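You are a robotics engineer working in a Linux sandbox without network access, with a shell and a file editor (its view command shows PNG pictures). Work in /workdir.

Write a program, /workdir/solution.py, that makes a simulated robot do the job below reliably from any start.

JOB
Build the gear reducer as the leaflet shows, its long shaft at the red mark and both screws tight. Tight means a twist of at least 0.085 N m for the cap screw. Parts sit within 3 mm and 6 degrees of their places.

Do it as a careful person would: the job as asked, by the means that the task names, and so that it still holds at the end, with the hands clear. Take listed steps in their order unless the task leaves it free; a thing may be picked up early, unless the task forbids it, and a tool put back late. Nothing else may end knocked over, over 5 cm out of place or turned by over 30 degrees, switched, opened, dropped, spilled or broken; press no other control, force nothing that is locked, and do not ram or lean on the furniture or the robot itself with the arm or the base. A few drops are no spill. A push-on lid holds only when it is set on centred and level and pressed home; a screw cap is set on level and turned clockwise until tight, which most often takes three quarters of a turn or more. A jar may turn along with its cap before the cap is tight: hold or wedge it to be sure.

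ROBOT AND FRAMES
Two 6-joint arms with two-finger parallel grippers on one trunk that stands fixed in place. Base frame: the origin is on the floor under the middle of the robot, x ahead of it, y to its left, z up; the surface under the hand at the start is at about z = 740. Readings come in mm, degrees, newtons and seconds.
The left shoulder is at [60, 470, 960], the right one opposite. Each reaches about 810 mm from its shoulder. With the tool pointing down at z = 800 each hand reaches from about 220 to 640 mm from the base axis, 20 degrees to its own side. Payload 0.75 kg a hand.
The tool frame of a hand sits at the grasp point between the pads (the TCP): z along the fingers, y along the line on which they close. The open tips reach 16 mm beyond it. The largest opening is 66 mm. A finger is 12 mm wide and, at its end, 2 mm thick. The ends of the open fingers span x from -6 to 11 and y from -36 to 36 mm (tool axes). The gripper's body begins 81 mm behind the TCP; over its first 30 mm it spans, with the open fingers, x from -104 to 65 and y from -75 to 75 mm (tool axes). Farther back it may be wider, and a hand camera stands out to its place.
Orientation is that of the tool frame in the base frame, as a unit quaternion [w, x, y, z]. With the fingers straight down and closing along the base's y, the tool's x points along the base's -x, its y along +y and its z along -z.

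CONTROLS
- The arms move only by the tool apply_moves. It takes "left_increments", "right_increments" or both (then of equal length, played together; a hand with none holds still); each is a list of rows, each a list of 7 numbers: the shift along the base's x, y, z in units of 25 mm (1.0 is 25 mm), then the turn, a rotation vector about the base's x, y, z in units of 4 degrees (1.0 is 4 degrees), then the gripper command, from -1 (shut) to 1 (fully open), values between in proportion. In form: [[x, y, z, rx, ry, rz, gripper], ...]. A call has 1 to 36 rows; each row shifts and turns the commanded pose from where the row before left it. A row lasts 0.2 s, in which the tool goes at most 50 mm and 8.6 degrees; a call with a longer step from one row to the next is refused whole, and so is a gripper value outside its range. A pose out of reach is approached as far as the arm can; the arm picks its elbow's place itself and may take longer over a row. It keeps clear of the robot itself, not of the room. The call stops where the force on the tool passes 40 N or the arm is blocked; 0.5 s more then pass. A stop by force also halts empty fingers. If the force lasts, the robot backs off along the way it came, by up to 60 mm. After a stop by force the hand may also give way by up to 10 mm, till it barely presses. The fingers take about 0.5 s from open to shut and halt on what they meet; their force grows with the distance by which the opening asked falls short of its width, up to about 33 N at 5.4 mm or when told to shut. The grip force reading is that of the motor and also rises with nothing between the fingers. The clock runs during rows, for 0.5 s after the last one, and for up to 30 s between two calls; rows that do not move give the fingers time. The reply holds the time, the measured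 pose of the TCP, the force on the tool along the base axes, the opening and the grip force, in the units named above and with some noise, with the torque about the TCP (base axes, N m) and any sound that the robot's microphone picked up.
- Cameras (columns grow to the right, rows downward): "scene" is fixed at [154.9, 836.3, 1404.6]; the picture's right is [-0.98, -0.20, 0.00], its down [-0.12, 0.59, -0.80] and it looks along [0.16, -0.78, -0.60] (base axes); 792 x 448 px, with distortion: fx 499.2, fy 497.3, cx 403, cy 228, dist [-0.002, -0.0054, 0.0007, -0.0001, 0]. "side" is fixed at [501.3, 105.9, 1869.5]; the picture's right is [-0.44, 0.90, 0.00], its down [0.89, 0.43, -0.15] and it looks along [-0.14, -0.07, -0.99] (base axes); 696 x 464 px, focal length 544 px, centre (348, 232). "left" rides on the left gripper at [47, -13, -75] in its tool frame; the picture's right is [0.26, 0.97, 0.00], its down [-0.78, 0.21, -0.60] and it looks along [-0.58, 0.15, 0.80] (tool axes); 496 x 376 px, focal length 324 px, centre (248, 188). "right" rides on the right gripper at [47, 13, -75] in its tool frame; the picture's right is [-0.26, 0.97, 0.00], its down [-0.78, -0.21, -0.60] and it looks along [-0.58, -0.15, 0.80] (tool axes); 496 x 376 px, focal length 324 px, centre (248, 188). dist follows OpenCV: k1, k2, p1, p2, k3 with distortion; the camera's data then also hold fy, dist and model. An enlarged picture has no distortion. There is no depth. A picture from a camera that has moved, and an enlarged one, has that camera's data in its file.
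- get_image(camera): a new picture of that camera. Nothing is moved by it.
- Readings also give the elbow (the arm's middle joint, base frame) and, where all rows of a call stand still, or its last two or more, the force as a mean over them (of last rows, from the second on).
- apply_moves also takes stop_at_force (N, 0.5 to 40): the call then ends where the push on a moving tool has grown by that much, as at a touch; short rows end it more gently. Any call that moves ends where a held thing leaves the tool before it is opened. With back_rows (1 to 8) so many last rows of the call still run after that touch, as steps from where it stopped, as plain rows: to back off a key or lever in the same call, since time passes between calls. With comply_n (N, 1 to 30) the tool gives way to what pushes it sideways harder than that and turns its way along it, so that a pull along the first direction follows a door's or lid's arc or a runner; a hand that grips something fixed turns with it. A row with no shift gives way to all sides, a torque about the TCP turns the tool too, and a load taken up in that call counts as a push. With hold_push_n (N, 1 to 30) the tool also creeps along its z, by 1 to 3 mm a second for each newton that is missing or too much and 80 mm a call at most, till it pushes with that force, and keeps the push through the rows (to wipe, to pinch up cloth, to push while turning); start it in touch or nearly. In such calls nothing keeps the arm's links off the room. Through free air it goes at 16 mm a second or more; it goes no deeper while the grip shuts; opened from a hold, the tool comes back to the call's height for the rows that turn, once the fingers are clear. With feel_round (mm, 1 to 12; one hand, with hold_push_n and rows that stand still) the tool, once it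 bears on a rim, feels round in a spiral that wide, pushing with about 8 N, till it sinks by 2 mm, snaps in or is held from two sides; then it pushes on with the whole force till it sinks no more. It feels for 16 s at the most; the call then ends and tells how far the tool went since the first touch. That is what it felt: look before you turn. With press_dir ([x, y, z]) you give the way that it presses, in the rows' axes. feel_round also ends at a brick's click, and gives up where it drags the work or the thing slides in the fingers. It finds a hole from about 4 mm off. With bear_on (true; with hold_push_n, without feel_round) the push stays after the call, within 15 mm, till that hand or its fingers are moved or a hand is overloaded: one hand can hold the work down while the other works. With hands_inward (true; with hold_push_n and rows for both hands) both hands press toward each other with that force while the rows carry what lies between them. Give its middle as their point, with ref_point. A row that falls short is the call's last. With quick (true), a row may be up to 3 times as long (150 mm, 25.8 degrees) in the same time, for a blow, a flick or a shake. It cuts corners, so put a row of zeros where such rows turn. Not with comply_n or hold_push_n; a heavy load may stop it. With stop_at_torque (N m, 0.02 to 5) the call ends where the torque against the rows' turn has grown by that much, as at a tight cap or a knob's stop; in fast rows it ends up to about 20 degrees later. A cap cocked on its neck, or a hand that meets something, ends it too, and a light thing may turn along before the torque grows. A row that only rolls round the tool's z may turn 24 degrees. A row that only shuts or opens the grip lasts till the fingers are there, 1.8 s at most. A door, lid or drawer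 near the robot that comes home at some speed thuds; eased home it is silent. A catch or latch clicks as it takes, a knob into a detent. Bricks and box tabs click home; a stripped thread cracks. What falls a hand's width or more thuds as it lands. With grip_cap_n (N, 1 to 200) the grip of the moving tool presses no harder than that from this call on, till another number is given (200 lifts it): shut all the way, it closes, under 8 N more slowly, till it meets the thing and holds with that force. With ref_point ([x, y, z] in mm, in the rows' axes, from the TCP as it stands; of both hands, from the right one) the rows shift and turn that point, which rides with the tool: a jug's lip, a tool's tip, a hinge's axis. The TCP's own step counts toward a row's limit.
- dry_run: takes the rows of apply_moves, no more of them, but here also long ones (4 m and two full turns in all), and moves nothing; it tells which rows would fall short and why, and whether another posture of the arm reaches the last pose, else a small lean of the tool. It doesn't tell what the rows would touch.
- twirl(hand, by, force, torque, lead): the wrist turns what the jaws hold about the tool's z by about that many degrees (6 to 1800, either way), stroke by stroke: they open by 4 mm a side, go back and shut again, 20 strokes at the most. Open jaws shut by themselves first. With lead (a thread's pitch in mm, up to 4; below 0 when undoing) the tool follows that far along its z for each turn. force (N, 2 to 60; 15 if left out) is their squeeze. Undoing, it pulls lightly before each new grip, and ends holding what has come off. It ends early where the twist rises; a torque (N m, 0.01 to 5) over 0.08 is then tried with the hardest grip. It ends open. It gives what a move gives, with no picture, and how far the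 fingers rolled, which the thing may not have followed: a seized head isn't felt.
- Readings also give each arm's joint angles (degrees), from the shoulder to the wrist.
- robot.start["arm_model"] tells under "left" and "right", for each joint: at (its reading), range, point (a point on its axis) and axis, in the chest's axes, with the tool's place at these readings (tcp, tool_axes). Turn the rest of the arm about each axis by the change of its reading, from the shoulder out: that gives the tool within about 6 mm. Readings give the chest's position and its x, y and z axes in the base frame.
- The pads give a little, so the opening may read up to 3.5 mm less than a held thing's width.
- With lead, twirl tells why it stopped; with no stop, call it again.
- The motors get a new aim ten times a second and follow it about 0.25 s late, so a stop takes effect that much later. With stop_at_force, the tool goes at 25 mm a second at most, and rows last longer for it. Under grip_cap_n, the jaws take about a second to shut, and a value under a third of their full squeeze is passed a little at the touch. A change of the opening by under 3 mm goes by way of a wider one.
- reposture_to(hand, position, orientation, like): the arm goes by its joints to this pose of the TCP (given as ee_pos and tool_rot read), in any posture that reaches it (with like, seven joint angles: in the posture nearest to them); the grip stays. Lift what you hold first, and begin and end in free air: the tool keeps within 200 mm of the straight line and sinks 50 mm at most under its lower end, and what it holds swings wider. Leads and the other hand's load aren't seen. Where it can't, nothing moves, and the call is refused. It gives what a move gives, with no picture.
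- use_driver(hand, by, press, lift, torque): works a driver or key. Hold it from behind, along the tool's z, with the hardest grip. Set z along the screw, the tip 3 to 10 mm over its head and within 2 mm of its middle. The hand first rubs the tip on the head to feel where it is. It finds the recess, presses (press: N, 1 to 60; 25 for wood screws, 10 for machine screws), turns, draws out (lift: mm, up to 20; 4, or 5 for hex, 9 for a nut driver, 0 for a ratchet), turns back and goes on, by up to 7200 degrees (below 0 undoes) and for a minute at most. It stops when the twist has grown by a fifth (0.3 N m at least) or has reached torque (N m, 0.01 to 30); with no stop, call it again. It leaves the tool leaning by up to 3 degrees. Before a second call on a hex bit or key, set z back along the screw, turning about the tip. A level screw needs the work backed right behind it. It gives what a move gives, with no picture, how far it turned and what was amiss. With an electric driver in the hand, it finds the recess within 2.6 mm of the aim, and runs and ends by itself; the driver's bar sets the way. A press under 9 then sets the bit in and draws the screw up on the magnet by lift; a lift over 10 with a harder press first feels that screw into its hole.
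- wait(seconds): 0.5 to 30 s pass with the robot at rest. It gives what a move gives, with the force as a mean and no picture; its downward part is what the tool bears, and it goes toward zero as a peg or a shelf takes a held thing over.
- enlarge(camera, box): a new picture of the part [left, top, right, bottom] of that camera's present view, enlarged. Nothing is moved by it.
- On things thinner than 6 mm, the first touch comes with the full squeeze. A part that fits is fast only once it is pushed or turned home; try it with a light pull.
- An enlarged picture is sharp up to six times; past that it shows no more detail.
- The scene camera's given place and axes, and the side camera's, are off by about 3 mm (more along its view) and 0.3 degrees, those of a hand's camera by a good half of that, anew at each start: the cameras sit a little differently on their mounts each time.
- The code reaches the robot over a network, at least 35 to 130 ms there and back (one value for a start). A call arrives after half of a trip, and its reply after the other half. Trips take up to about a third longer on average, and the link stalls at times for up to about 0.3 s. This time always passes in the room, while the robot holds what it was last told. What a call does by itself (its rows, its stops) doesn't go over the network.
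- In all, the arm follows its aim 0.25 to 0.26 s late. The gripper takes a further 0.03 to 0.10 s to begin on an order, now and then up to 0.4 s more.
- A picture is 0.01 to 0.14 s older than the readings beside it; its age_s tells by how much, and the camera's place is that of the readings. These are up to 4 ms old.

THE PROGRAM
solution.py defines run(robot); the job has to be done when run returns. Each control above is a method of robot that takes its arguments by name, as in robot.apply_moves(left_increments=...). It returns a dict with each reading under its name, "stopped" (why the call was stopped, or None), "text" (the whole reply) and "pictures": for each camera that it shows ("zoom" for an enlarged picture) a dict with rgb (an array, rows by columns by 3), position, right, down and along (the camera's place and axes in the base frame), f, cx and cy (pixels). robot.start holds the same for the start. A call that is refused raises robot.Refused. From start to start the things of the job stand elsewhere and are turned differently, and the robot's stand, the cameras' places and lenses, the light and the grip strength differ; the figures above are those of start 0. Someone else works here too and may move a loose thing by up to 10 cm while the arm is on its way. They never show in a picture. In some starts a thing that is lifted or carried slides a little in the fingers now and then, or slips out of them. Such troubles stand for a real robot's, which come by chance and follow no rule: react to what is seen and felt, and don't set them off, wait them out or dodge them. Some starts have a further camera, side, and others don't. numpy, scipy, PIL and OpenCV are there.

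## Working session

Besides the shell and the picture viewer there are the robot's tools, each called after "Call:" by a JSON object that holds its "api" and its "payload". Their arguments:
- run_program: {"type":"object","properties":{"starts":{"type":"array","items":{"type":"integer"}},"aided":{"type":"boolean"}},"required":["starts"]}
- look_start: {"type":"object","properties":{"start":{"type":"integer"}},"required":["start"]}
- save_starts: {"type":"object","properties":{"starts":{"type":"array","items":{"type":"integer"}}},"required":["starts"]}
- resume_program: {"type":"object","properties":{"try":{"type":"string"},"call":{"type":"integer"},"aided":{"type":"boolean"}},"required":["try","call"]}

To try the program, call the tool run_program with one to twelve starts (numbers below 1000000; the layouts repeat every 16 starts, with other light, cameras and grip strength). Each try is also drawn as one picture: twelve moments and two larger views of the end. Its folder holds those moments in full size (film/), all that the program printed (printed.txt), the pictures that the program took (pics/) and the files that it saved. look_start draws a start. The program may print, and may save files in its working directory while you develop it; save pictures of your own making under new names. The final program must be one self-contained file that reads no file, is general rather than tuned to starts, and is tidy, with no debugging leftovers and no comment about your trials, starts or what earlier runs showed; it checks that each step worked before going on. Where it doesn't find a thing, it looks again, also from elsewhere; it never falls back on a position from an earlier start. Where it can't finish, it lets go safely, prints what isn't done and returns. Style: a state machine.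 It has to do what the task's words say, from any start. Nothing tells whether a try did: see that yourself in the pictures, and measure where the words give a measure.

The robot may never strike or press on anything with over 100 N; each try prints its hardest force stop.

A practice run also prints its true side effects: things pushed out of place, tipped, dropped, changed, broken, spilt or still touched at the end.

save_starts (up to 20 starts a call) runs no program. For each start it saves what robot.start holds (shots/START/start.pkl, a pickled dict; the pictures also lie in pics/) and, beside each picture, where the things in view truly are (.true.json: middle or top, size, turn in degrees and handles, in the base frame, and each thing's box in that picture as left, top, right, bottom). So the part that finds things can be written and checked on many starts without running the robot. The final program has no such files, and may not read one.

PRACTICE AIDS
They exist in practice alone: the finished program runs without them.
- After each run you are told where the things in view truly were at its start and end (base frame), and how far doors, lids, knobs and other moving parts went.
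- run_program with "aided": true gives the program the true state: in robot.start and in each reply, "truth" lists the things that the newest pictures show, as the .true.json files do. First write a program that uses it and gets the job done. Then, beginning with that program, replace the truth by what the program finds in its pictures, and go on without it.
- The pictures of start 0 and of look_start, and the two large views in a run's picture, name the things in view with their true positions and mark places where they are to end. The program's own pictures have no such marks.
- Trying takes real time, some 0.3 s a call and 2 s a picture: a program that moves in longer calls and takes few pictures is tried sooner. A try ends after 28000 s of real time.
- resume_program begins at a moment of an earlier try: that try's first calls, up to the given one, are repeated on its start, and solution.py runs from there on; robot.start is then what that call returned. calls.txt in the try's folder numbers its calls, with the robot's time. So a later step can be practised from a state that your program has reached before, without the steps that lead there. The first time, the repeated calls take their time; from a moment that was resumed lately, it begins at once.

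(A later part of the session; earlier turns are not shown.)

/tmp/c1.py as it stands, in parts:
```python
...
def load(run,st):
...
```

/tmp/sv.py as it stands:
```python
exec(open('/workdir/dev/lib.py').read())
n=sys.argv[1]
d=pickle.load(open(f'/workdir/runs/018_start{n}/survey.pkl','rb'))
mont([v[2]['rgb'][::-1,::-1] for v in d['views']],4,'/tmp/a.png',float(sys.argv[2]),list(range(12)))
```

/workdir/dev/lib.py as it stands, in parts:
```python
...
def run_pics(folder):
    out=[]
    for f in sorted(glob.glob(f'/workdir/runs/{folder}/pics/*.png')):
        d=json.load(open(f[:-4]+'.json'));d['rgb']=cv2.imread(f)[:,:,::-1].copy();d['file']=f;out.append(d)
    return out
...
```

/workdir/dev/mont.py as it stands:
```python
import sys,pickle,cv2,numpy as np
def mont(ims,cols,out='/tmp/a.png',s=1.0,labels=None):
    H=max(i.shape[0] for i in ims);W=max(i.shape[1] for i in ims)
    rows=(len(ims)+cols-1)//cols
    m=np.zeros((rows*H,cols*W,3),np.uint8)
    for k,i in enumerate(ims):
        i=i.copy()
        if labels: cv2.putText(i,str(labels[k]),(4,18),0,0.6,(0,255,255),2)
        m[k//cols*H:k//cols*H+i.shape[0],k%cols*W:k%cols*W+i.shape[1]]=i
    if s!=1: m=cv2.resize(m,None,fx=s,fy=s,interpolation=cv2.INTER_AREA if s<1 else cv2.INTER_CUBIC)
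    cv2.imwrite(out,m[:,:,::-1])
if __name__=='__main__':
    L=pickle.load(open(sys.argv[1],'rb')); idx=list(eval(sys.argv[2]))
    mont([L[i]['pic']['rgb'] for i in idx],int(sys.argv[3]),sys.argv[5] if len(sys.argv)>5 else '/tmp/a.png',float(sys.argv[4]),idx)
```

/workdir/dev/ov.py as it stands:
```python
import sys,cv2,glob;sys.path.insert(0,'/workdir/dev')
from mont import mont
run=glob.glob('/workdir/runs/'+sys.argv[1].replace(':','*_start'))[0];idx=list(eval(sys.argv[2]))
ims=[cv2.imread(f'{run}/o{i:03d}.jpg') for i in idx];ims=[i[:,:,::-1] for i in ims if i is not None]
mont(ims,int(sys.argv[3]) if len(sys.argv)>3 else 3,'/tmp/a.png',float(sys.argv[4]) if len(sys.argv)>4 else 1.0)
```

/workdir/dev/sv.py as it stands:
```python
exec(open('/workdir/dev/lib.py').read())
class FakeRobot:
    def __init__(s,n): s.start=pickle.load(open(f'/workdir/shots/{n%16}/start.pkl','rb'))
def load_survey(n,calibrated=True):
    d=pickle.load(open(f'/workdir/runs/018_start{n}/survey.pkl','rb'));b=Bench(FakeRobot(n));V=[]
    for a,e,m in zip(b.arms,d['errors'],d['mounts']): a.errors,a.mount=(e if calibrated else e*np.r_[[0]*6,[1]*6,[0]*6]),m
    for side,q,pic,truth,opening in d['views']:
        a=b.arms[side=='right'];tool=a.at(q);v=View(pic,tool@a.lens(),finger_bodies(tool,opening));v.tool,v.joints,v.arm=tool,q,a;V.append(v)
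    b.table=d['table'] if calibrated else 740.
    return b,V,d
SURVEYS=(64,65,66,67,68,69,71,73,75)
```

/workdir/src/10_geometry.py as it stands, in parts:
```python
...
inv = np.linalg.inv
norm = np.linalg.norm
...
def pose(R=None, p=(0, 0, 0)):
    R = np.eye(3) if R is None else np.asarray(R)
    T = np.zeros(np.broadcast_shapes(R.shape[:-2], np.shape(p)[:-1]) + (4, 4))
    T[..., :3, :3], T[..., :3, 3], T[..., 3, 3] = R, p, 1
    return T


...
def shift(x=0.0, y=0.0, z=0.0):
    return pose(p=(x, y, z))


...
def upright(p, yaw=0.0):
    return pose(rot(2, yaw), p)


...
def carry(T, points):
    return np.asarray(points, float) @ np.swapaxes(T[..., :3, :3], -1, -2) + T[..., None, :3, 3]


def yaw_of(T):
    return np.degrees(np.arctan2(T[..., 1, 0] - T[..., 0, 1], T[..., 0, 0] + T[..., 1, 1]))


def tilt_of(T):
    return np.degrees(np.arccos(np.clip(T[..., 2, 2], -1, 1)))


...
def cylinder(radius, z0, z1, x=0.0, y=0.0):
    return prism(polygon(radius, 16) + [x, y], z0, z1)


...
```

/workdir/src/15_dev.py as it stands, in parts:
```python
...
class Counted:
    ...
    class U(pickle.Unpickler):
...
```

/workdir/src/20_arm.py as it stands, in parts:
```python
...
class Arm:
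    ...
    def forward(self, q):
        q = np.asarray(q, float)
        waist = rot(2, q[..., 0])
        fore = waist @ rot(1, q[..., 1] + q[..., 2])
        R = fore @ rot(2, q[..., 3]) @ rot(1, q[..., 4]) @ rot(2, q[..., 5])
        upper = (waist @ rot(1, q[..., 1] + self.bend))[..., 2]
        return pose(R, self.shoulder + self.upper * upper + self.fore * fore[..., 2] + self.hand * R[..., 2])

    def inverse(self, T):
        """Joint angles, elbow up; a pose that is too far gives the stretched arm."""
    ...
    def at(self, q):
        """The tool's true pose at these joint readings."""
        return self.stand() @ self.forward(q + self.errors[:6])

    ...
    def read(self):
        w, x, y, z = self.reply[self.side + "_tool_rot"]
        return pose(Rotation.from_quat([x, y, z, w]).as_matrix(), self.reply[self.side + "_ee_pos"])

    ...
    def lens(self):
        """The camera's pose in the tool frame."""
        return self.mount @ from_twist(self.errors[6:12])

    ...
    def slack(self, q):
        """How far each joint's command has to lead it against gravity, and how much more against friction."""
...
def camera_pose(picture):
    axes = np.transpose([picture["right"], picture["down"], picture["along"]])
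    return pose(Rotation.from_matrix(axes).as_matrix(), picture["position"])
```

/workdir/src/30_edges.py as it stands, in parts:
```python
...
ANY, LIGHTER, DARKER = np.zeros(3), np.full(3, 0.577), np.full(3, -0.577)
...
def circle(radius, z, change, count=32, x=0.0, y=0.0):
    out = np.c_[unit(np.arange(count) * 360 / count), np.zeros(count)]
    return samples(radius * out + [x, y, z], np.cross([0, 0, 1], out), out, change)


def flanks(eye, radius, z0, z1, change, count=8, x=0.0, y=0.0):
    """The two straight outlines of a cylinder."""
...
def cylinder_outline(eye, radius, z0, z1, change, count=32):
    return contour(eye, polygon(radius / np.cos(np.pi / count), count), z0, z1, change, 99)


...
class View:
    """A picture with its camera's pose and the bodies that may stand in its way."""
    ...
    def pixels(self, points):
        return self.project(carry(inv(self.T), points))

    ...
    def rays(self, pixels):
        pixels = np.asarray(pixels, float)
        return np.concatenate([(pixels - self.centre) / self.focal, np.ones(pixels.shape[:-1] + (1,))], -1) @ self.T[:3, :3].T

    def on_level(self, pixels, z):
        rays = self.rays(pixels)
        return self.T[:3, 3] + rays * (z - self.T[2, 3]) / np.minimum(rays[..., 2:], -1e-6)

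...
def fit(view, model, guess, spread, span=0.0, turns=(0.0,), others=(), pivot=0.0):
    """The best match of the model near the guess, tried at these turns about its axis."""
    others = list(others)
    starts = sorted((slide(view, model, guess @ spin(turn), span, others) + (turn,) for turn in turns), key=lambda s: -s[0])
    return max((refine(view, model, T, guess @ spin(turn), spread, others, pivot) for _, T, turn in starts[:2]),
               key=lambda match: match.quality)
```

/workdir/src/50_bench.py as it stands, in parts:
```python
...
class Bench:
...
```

```bash
cd /workdir; cat > /tmp/d.py <<'E'
exec(open('/workdir/dev/sv.py').read())
tiles=[]
def rect(v,T,z,hx,hy,s=2.5):
    X,Y=np.meshgrid(np.arange(-hx,hx,1/s),np.arange(hy,-hy,-1/s));P=carry(T,np.stack([X,Y,0*X+z],-1).reshape(-1,3));U=v.pixels(P).reshape(X.shape+(2,)).astype(np.float32)
    im=cv2.remap(v.rgb,U[...,0],U[...,1],cv2.INTER_CUBIC)
    for x in range(-100,101,20):
        for y in range(-100,101,20): cv2.circle(im,(int((x+hx)*s),int((hy-y)*s)),2 if x or y else 4,(255,0,255),-1)
    return im
for n,k in((65,2),(65,3),(68,3),(67,2),(69,3),(64,3)):
    b,V,d=load_survey(n);D=dict(d['things']);a,c=D['stepped shaft'][:3,3],D['short shaft'][:3,3]
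    T=upright([*(a+c)[:2]/2,b.table],np.degrees(np.arctan2(*(c-a)[1::-1])));print(n,yaw_of(T),T[:3,3],carry(inv(T),[V[k].T[:3,3]]),[round(float(yaw_of(D[x+' shaft'])),0) for x in('stepped','long','short')])
    tiles.append(rect(V[k],T@shift(y=-25),8,120,90))
mont(tiles,3)
E
python3 /tmp/d.py
```

```text
65 -96.2763011265326 [628.03 326.6  739.31] [[  47.57 -174.29  344.16]] [-96.0, -96.0, -96.0]
65 -96.2763011265326 [628.03 326.6  739.31] [[  41.06 -307.13  347.7 ]] [-96.0, -96.0, -96.0]
68 -89.59109162212559 [575.91 359.7  739.58] [[  39.22 -255.51  348.2 ]] [-90.0, -90.0, -90.0]
67 -90.71414144116582 [553.76 243.07 738.62] [[ -53.19 -103.23  336.35]] [-90.0, -90.0, -90.0]
69 -87.07848918414487 [573.04 291.91 739.82] [[ -38.28 -254.26  347.64]] [-87.0, -87.0, -87.0]
64 -96.31519998739334 [486.51 328.72 739.76] [[  28.76 -167.43  348.41]] [-96.0, -96.0, -96.0]
```

View /tmp/a.png

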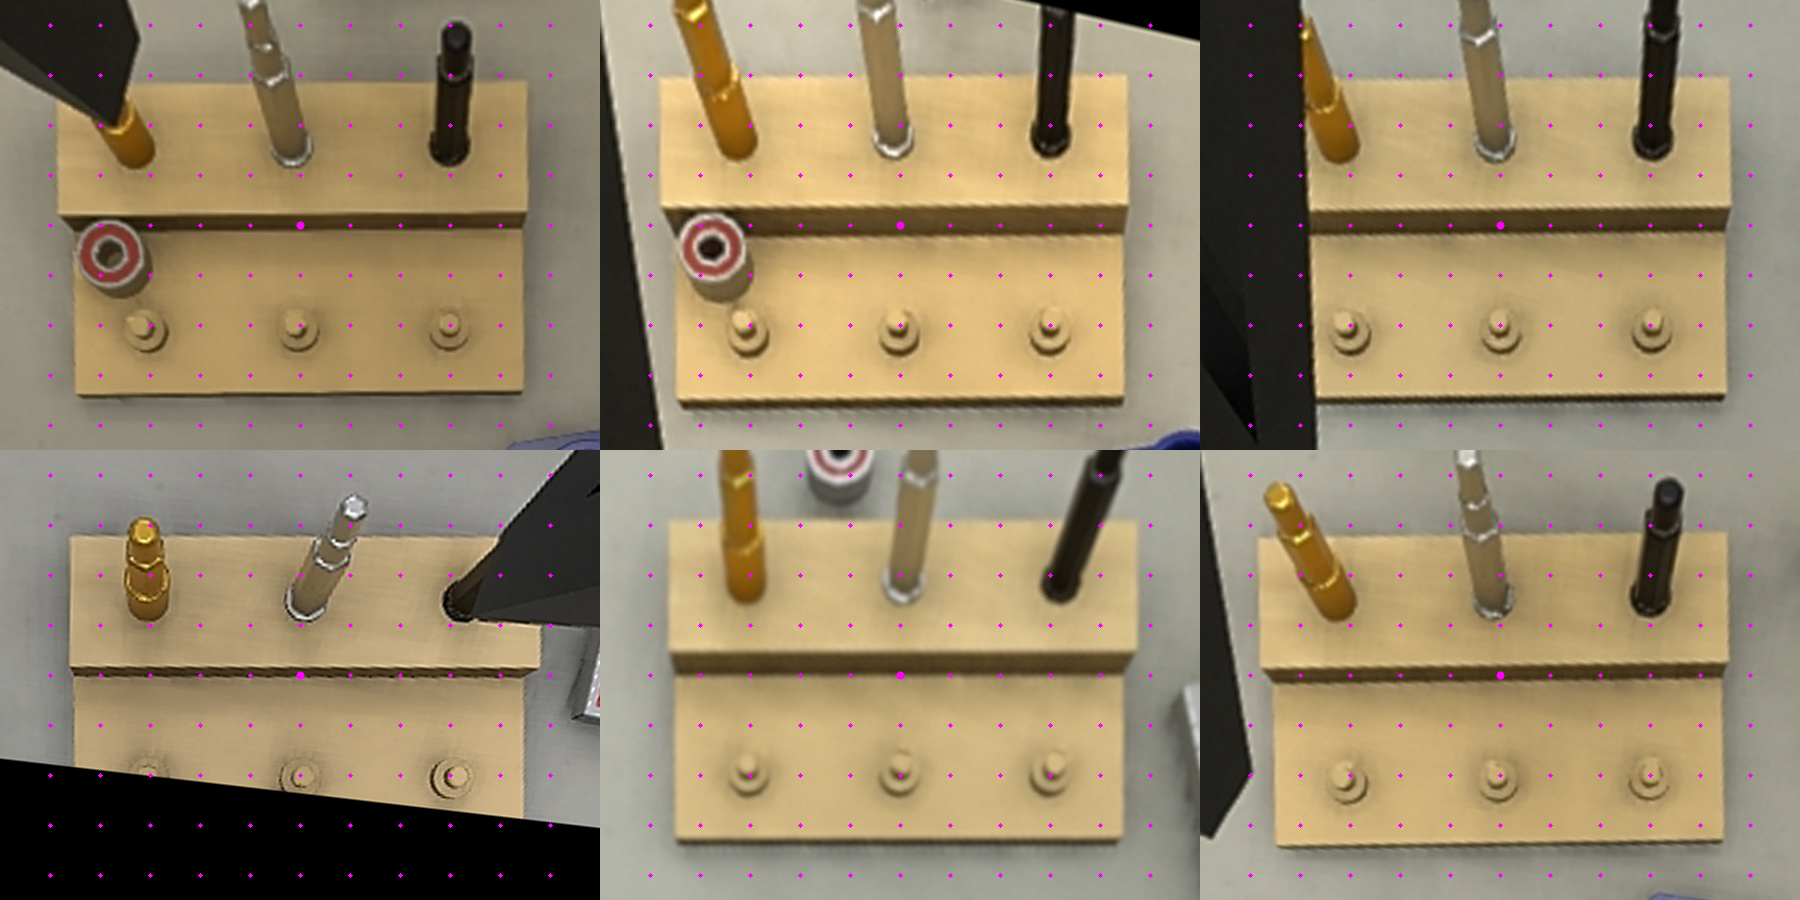

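```bash
cd /workdir; cat > /tmp/c.py <<'E'
exec(open('/workdir/dev/sv.py').read())
b=Bench(FakeRobot(0));A={a.side:a for a in b.arms}
for n in (65,67,69,73,75):
    d=pickle.load(open(f'runs/018_start{n}/log.pkl','rb'));M=d['moves']
    txt=[l for l in open(f'runs/018_start{n}/printed.txt') if 'felt' in l]
    P={p[1]:(p,l) for p,l in zip(d['presses'],txt)};last='-';s=''
    for k,m in enumerate(M):
        a=A[m[0]]
        if k in P: last='sank' if 'sank' in P[k][1][:120] else 'NONE'
        if m[5]==3 and not m[9] and (a.forward(m[2][-1])-a.forward(m[1]))[2,3]>3:
            lag=(a.forward(m[3])[:3,3]-a.forward(m[4]+a.slack(m[4])[0])[:3,3]);s+=f' {last}:{lag[2]:.0f}';last='-'
    print(n,s)
print(txt[0]);print(txt[1])
E
python3 /tmp/c.py; grep -h -o "None.*" runs/018_start*/printed.txt | cut -c1-250 | sort | uniq -c | sort -rn | head -5;  grep -h felt runs/017_start*/printed.txt | cut -c1-450 | head -5; sed -n 5,9p runs/018_start65/calls.txt; grep -n -A1 -B1 "feel" runs/018_start65/calls.txt | head -20
```

```text
65  -:14 NONE:15 -:9 sank:14 -:11 NONE:18 -:16 sank:13 -:12 -:12 -:7 -:10 -:12 NONE:24
67  -:13 sank:15 -:13 sank:15 -:10 sank:15 -:15 sank:14 -:10 sank:13 -:9 NONE:25 -:22 NONE:20
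69  -:10 sank:14 -:11 NONE:19 -:11 NONE:19 -:10 NONE:19 -:11 sank:16 -:13 -:13 -:8 sank:15
73  -:11 NONE:18 -:15 NONE:18 -:10 NONE:18 -:12 NONE:18 -:13 -:15 -:14 sank:18 -:16 sank:18
75  -:13 sank:17 -:11 NONE:21 -:14 NONE:21 -:12 sank:14
   felt [-1.35 -0.61 -3.12  1.31 -1.76 -0.56] stopped in row 3 (left hand): it sank and bears again, or is held from two sides; the commanded pose is now the measured one .0001, 1.0]]|stopped in row 3 (left hand): it sank and bears again, or is held from two sides; the commanded pose is now the measured one

   felt [-0.82  0.33 -1.78  1.49 -8.85  1.54] None .0001, 1.0]]

     15 None 1.0]]
      4 None .0001, 1.0]]
      1 None .0002, 1.0]]
      1 None .0001, 1.0]]|stops so far: 1, the hardest at 42 N
5 15.4 s apply_moves
6 15.5 s enlarge
7 18.0 s apply_moves
8 18.1 s enlarge
9 20.9 s apply_moves
```

```bash
cd /workdir; for n in 96 112; do grep -v "^seat" runs/018_start$n/printed.txt | cut -c1-330 | head -22; done; python3 dev/ov.py 018:96 "range(1,7)" 6 .66; cp /tmp/a.png /tmp/b.png; python3 dev/ov.py 018:112 "range(1,7)" 6 .66; python3 -c "
import cv2,numpy as np
cv2.imwrite('/tmp/a.png',np.vstack([cv2.imread('/tmp/b.png'),cv2.imread('/tmp/a.png')]))"
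```

```text
calibrated 12 [-1.26 -0.18 -0.2   1.92 -2.99  2.96  0.16 -0.11  0.01 -0.4   0.74 -0.63 -0.06  0.17 -0.01 -1.1  -0.52 -0.23] [-0.46  0.35 -0.64 -0.56  1.75  0.03 -0.03 -0.1  -0.01  0.5  -1.14  2.77 -0.14 -0.16 -0.    1.1   0.52  0.49] [401.79  44.12 739.74 -93.06] 0.34
inspect screw 0.91 42 [-0.41  0.22 -0.   -0.34  0.01 -1.91] [o1]
grasp [0.92 0.38 0.54] open 8.6
held 0.81 34 [-2.38  2.25 -0.   -0.27 -0.51 -0.5 ] [o2]
STOOD screw 0 0.5 [ 0.72 -0.42 -0.02  1.8   3.    3.72]
inspect screw 0.82 58 [-1.16  1.01 -0.   -1.25 -2.85  3.53] [o3]
inspect screw 0.85 62 [-0.53 -0.24 -0.   -1.72 -1.67  3.88] [o4]
grasp [0.56 0.44 0.25] open 8.5
held 0.67 34 [ 4.97  0.28  0.01  0.56  1.33 -0.28] [o5]
STOOD screw 20 0 [ 0.44  0.18 -0.53 -0.1   1.09  1.38]
inspect screw 0.41 30 [ 0.79 -2.36 -0.   -1.84  7.5  -1.72] [o6]
inspect long shaft 0.77 57 [ 0.35  0.19  0.   -2.28 -0.37 -2.26] [o7]
grasp [-0.67  1.04  1.25] open 11.0
held 0.71 44 [ 1.96  0.25 -0.   -0.6   0.56  1.46] [o8]
STOOD long shaft 0 0.5 [ 0.14 -0.12  0.15 -0.02  0.15  1.12]
inspect long shaft 0.76 56 [ 0.75  0.14  0.   -0.05 -1.15  1.96] [o9]
inspect long shaft 0.83 34 [ 0.01 -0.38 -0.    0.23 -1.98  0.66] [o10]
grasp [0.21 0.85 0.24] open 12.4
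held 0.81 52 [ 0.69  0.2  -0.   -2.1   2.97 -0.43] [o11]
STOOD long shaft 25 0 [-0.23 -0.11 -0.06 -0.15  0.17  0.35]
inspect long shaft 0.76 32 [-0.02 -0.42  0.    1.94 -2.29 -0.1 ] [o12]
inspect stepped shaft 0.74 48 [ 0.11  0.05 -0.   -3.68 -3.08  0.23] [o13]
calibrated 12 [-1.25 -0.2  -0.15  1.9  -3.03  2.84  0.05  0.05  0.07 -0.24  0.01  2.57 -0.07  0.16 -0.01 -1.11 -0.52  0.23] [-0.49  0.35 -0.69 -0.52  1.86 -0.15 -0.09  0.02  0.02  1.06 -0.32  6.18 -0.16 -0.11 -0.    1.11  0.52 -0.09] [402.04  43.87 739.86 -93.01] 0.31
inspect screw 0.85 39 [-0.25  0.18 -0.   -0.17 -0.32 -1.48] [o1]
grasp [ 0.05  0.29 -0.13] open 8.6
held 0.74 28 [-1.43  2.6  -0.   -0.82 -0.55 -0.83] [o2]
STOOD screw 0 -2 [ 0.7  -0.4  -0.04  1.59  2.99  2.94]
inspect screw 0.92 65 [-1.7   1.67 -0.   -1.33 -2.42  4.21] [o3]
inspect screw 0.84 49 [-0.02  0.15 -0.   -0.04 -1.7   4.85] [o4]
grasp [-0.21 -0.22  0.38] open 8.7
held 0.66 31 [ 0.29  2.06  0.    0.08 -0.13  1.12] [o5]
STOOD screw 35 0.5 [-9.52 -1.69 12.35  0.47 -8.12  3.72]
inspect screw 0.32 8 [  0.06  -0.19   0.    -8.43 -12.75   0.69] [o6]
inspect long shaft 0.77 56 [ 0.83  0.04 -0.   -1.61 -0.38 -1.82] [o7]
grasp [ 0.02 -0.48 -1.01] open 11.0
held 0.76 47 [ 1.75  0.15  0.   -0.59  0.23  1.73] [o8]
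STOOD long shaft 0 0.5 [0.1  0.09 0.04 0.25 0.59 1.59]
inspect long shaft 0.59 44 [ 0.49  0.17  0.   -0.01 -0.62 -0.44] [o9]
inspect long shaft 0.88 35 [-0.09 -0.56  0.    0.96 -2.21  0.69] [o10]
grasp [ 0.24 -0.52 -0.1 ] open 12.3
held 0.81 44 [ 2.53  1.49  0.   -2.85  4.34  1.26] [o11]
STOOD long shaft 25 0 [ 0.29  0.32 -0.08 -1.56  1.4   1.06]
inspect long shaft 0.84 38 [ 0.04 -0.6  -0.    3.11 -2.11 -0.1 ] [o12]
inspect stepped shaft 0.68 43 [ 0.36 -0.01  0.   -1.23 -1.56  0.21] [o13]
```

View /tmp/a.png

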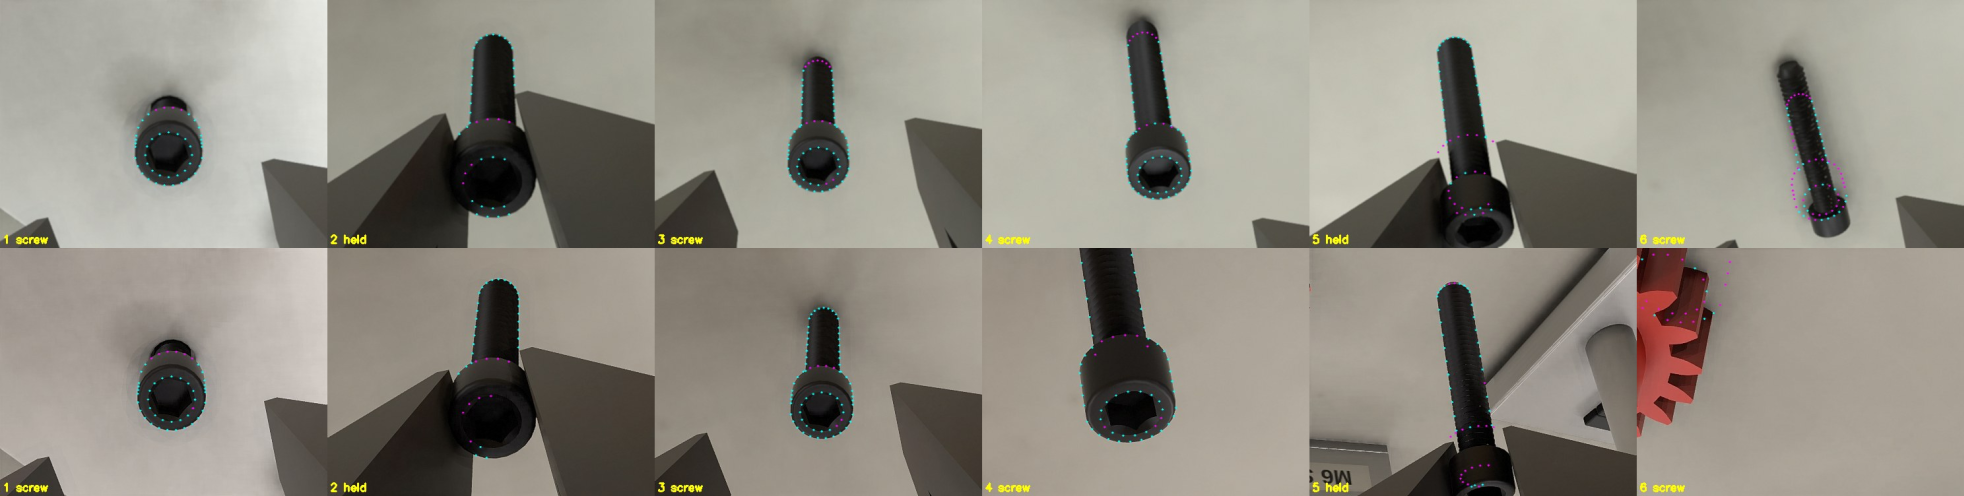

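```bash
cd /workdir; cat > /tmp/d.py <<'E'
exec(open('/workdir/dev/sv.py').read())
import re
def views(n,run='018'):
    l=[l for l in open(f'runs/{run}_start{n}/printed.txt') if l.startswith('calibrated')][0]
    e=[np.array(x.split(),float) for x in re.findall(r'\[([^\]]*)\]',l)];b=Bench(FakeRobot(n));b.arms[0].errors,b.arms[1].errors=e[:2];b.table=e[2][2]
    P=run_pics(f'{run}_start{n}');return b,[p for p in P if 'zoom' in p['file']]
def mk(b,p,k):
    a=b.arms[k];q=a.inverse(camera_pose(p)@inv(a.mount));t=a.at(q);v=View(p,t@a.lens());v.tool=t;return v
b,P=views(96);V=[mk(b,p,1) for p in P[12:18]]
b2,P2=views(112);V2=[mk(b2,p,1) for p in P2[12:18]]
# side elevation: rectify onto the vertical plane through the screw, facing the camera
def elev(v,xy,table,s=12):
    d=v.T[:2,3]-xy;d/=norm(d);X,Z=np.meshgrid(np.arange(-10,10,1/s),np.arange(50,-6,-1/s))
    Pw=np.stack([xy[0]-d[1]*X,xy[1]+d[0]*X,table+Z],-1);U=v.pixels(Pw.reshape(-1,3)).reshape(X.shape+(2,)).astype(np.float32)
    im=(255*(cv2.remap(v.rgb,U[...,0],U[...,1],cv2.INTER_CUBIC)/255)**.55).astype(np.uint8)
    for z in range(0,50,5):
        for x in(-5,-3,0,3,5): cv2.circle(im,(int((x+10)*s),int((50-z)*s)),1,(255,0,255),-1)
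    return im
def tri(va,pa,vb,pb):
    A=[];B=[]
    for v,p in((va,pa),(vb,pb)):
        r=v.rays(p);r/=norm(r);M=np.eye(3)-np.outer(r,r);A.append(M);B.append(M@v.T[:3,3])
    return np.linalg.lstsq(np.vstack(A),np.concatenate(B),rcond=None)[0]
class S2(Screw):
    def __init__(s,L,r): s.shank,s.height,s.r=L,L+6,r;s.solids=[cylinder(3,2,L),cylinder(r,L,L+6)]
    def edges(s,eye): return np.vstack([cylinder_outline(eye,s.r,s.shank+.2,s.height-.5,LIGHTER,24),flanks(eye,s.r,s.shank,s.height-.5,LIGHTER,3),flanks(eye,2.95,3,s.shank,LIGHTER,14)])
ims=[]
for bb,v in((b,V[2]),(b,V[3]),(b2,V2[2])):
    for r in(4.8,4.9,5.0):
        m=fit(v,S2(34,r),upright([365,-175,bb.table]),(.5,.5,1,9,9,5),7,pivot=37);m=fit(v,S2(34,r),upright(m.pose[:3,3]),(.5,.5,1,9,9,5),0,pivot=37)
        print(r,m.quality,carry(m.pose,[[0,0,40]])-[0,0,bb.table],tilt_of(m.pose))
        if r==4.9: ims.append(elev(v,carry(m.pose,[[0,0,37]])[0,:2],bb.table))
v=V[5];c=v.on_level([245,200],b.table+4);a=v.on_level([228,110],b.table+3);h=v.on_level([290,340],b.table+4.9);u=(h-a)/norm(h-a);w=np.cross(u,[0,0,1]);s=12
X,Z=np.meshgrid(np.arange(-10,10,1/s),np.arange(50,-6,-1/s));U=v.pixels((a+X[...,None]*w+Z[...,None]*u).reshape(-1,3)).reshape(X.shape+(2,)).astype(np.float32)
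im=(255*(cv2.remap(v.rgb,U[...,0],U[...,1],cv2.INTER_CUBIC)/255)**.55).astype(np.uint8)
for z in range(0,50,5):
    for x in(-5,-3,0,3,5): cv2.circle(im,(int((x+10)*s),int((50-z)*s)),1,(255,0,255),-1)
ims.append(im);print(carry(inv(pose(np.c_[w,u,np.cross(w,u)],a)),[v.T[:3,3]]))
mont(ims,4,s=1.3)
E
python3 /tmp/d.py
```

```text
4.8 0.8888888888888888 [[ 364.96 -175.31   42.52]] 0.19311165523824766
4.9 0.9230769230769231 [[ 365.71 -174.89   40.89]] 0.08183991401316397
5.0 0.9230769230769231 [[ 366.43 -174.48   39.31]] 0.15438339972663628
4.8 0.9272727272727272 [[ 365.23 -175.39   42.45]] 0.2874620864214598
4.9 0.9444444444444444 [[ 365.33 -174.35   41.06]] 0.1980231408290597
5.0 0.9444444444444444 [[ 365.42 -173.47   39.88]] 0.11342311649005277
4.8 0.8846153846153846 [[ 365.39 -174.5    43.15]] 0.13727864785185867
4.9 0.8846153846153846 [[ 366.06 -174.14   41.56]] 0.1051360937838566
5.0 0.8846153846153846 [[ 366.76 -173.78   39.91]] 0.2553379268326117
[[ -8.99 -55.48 133.61]]
```

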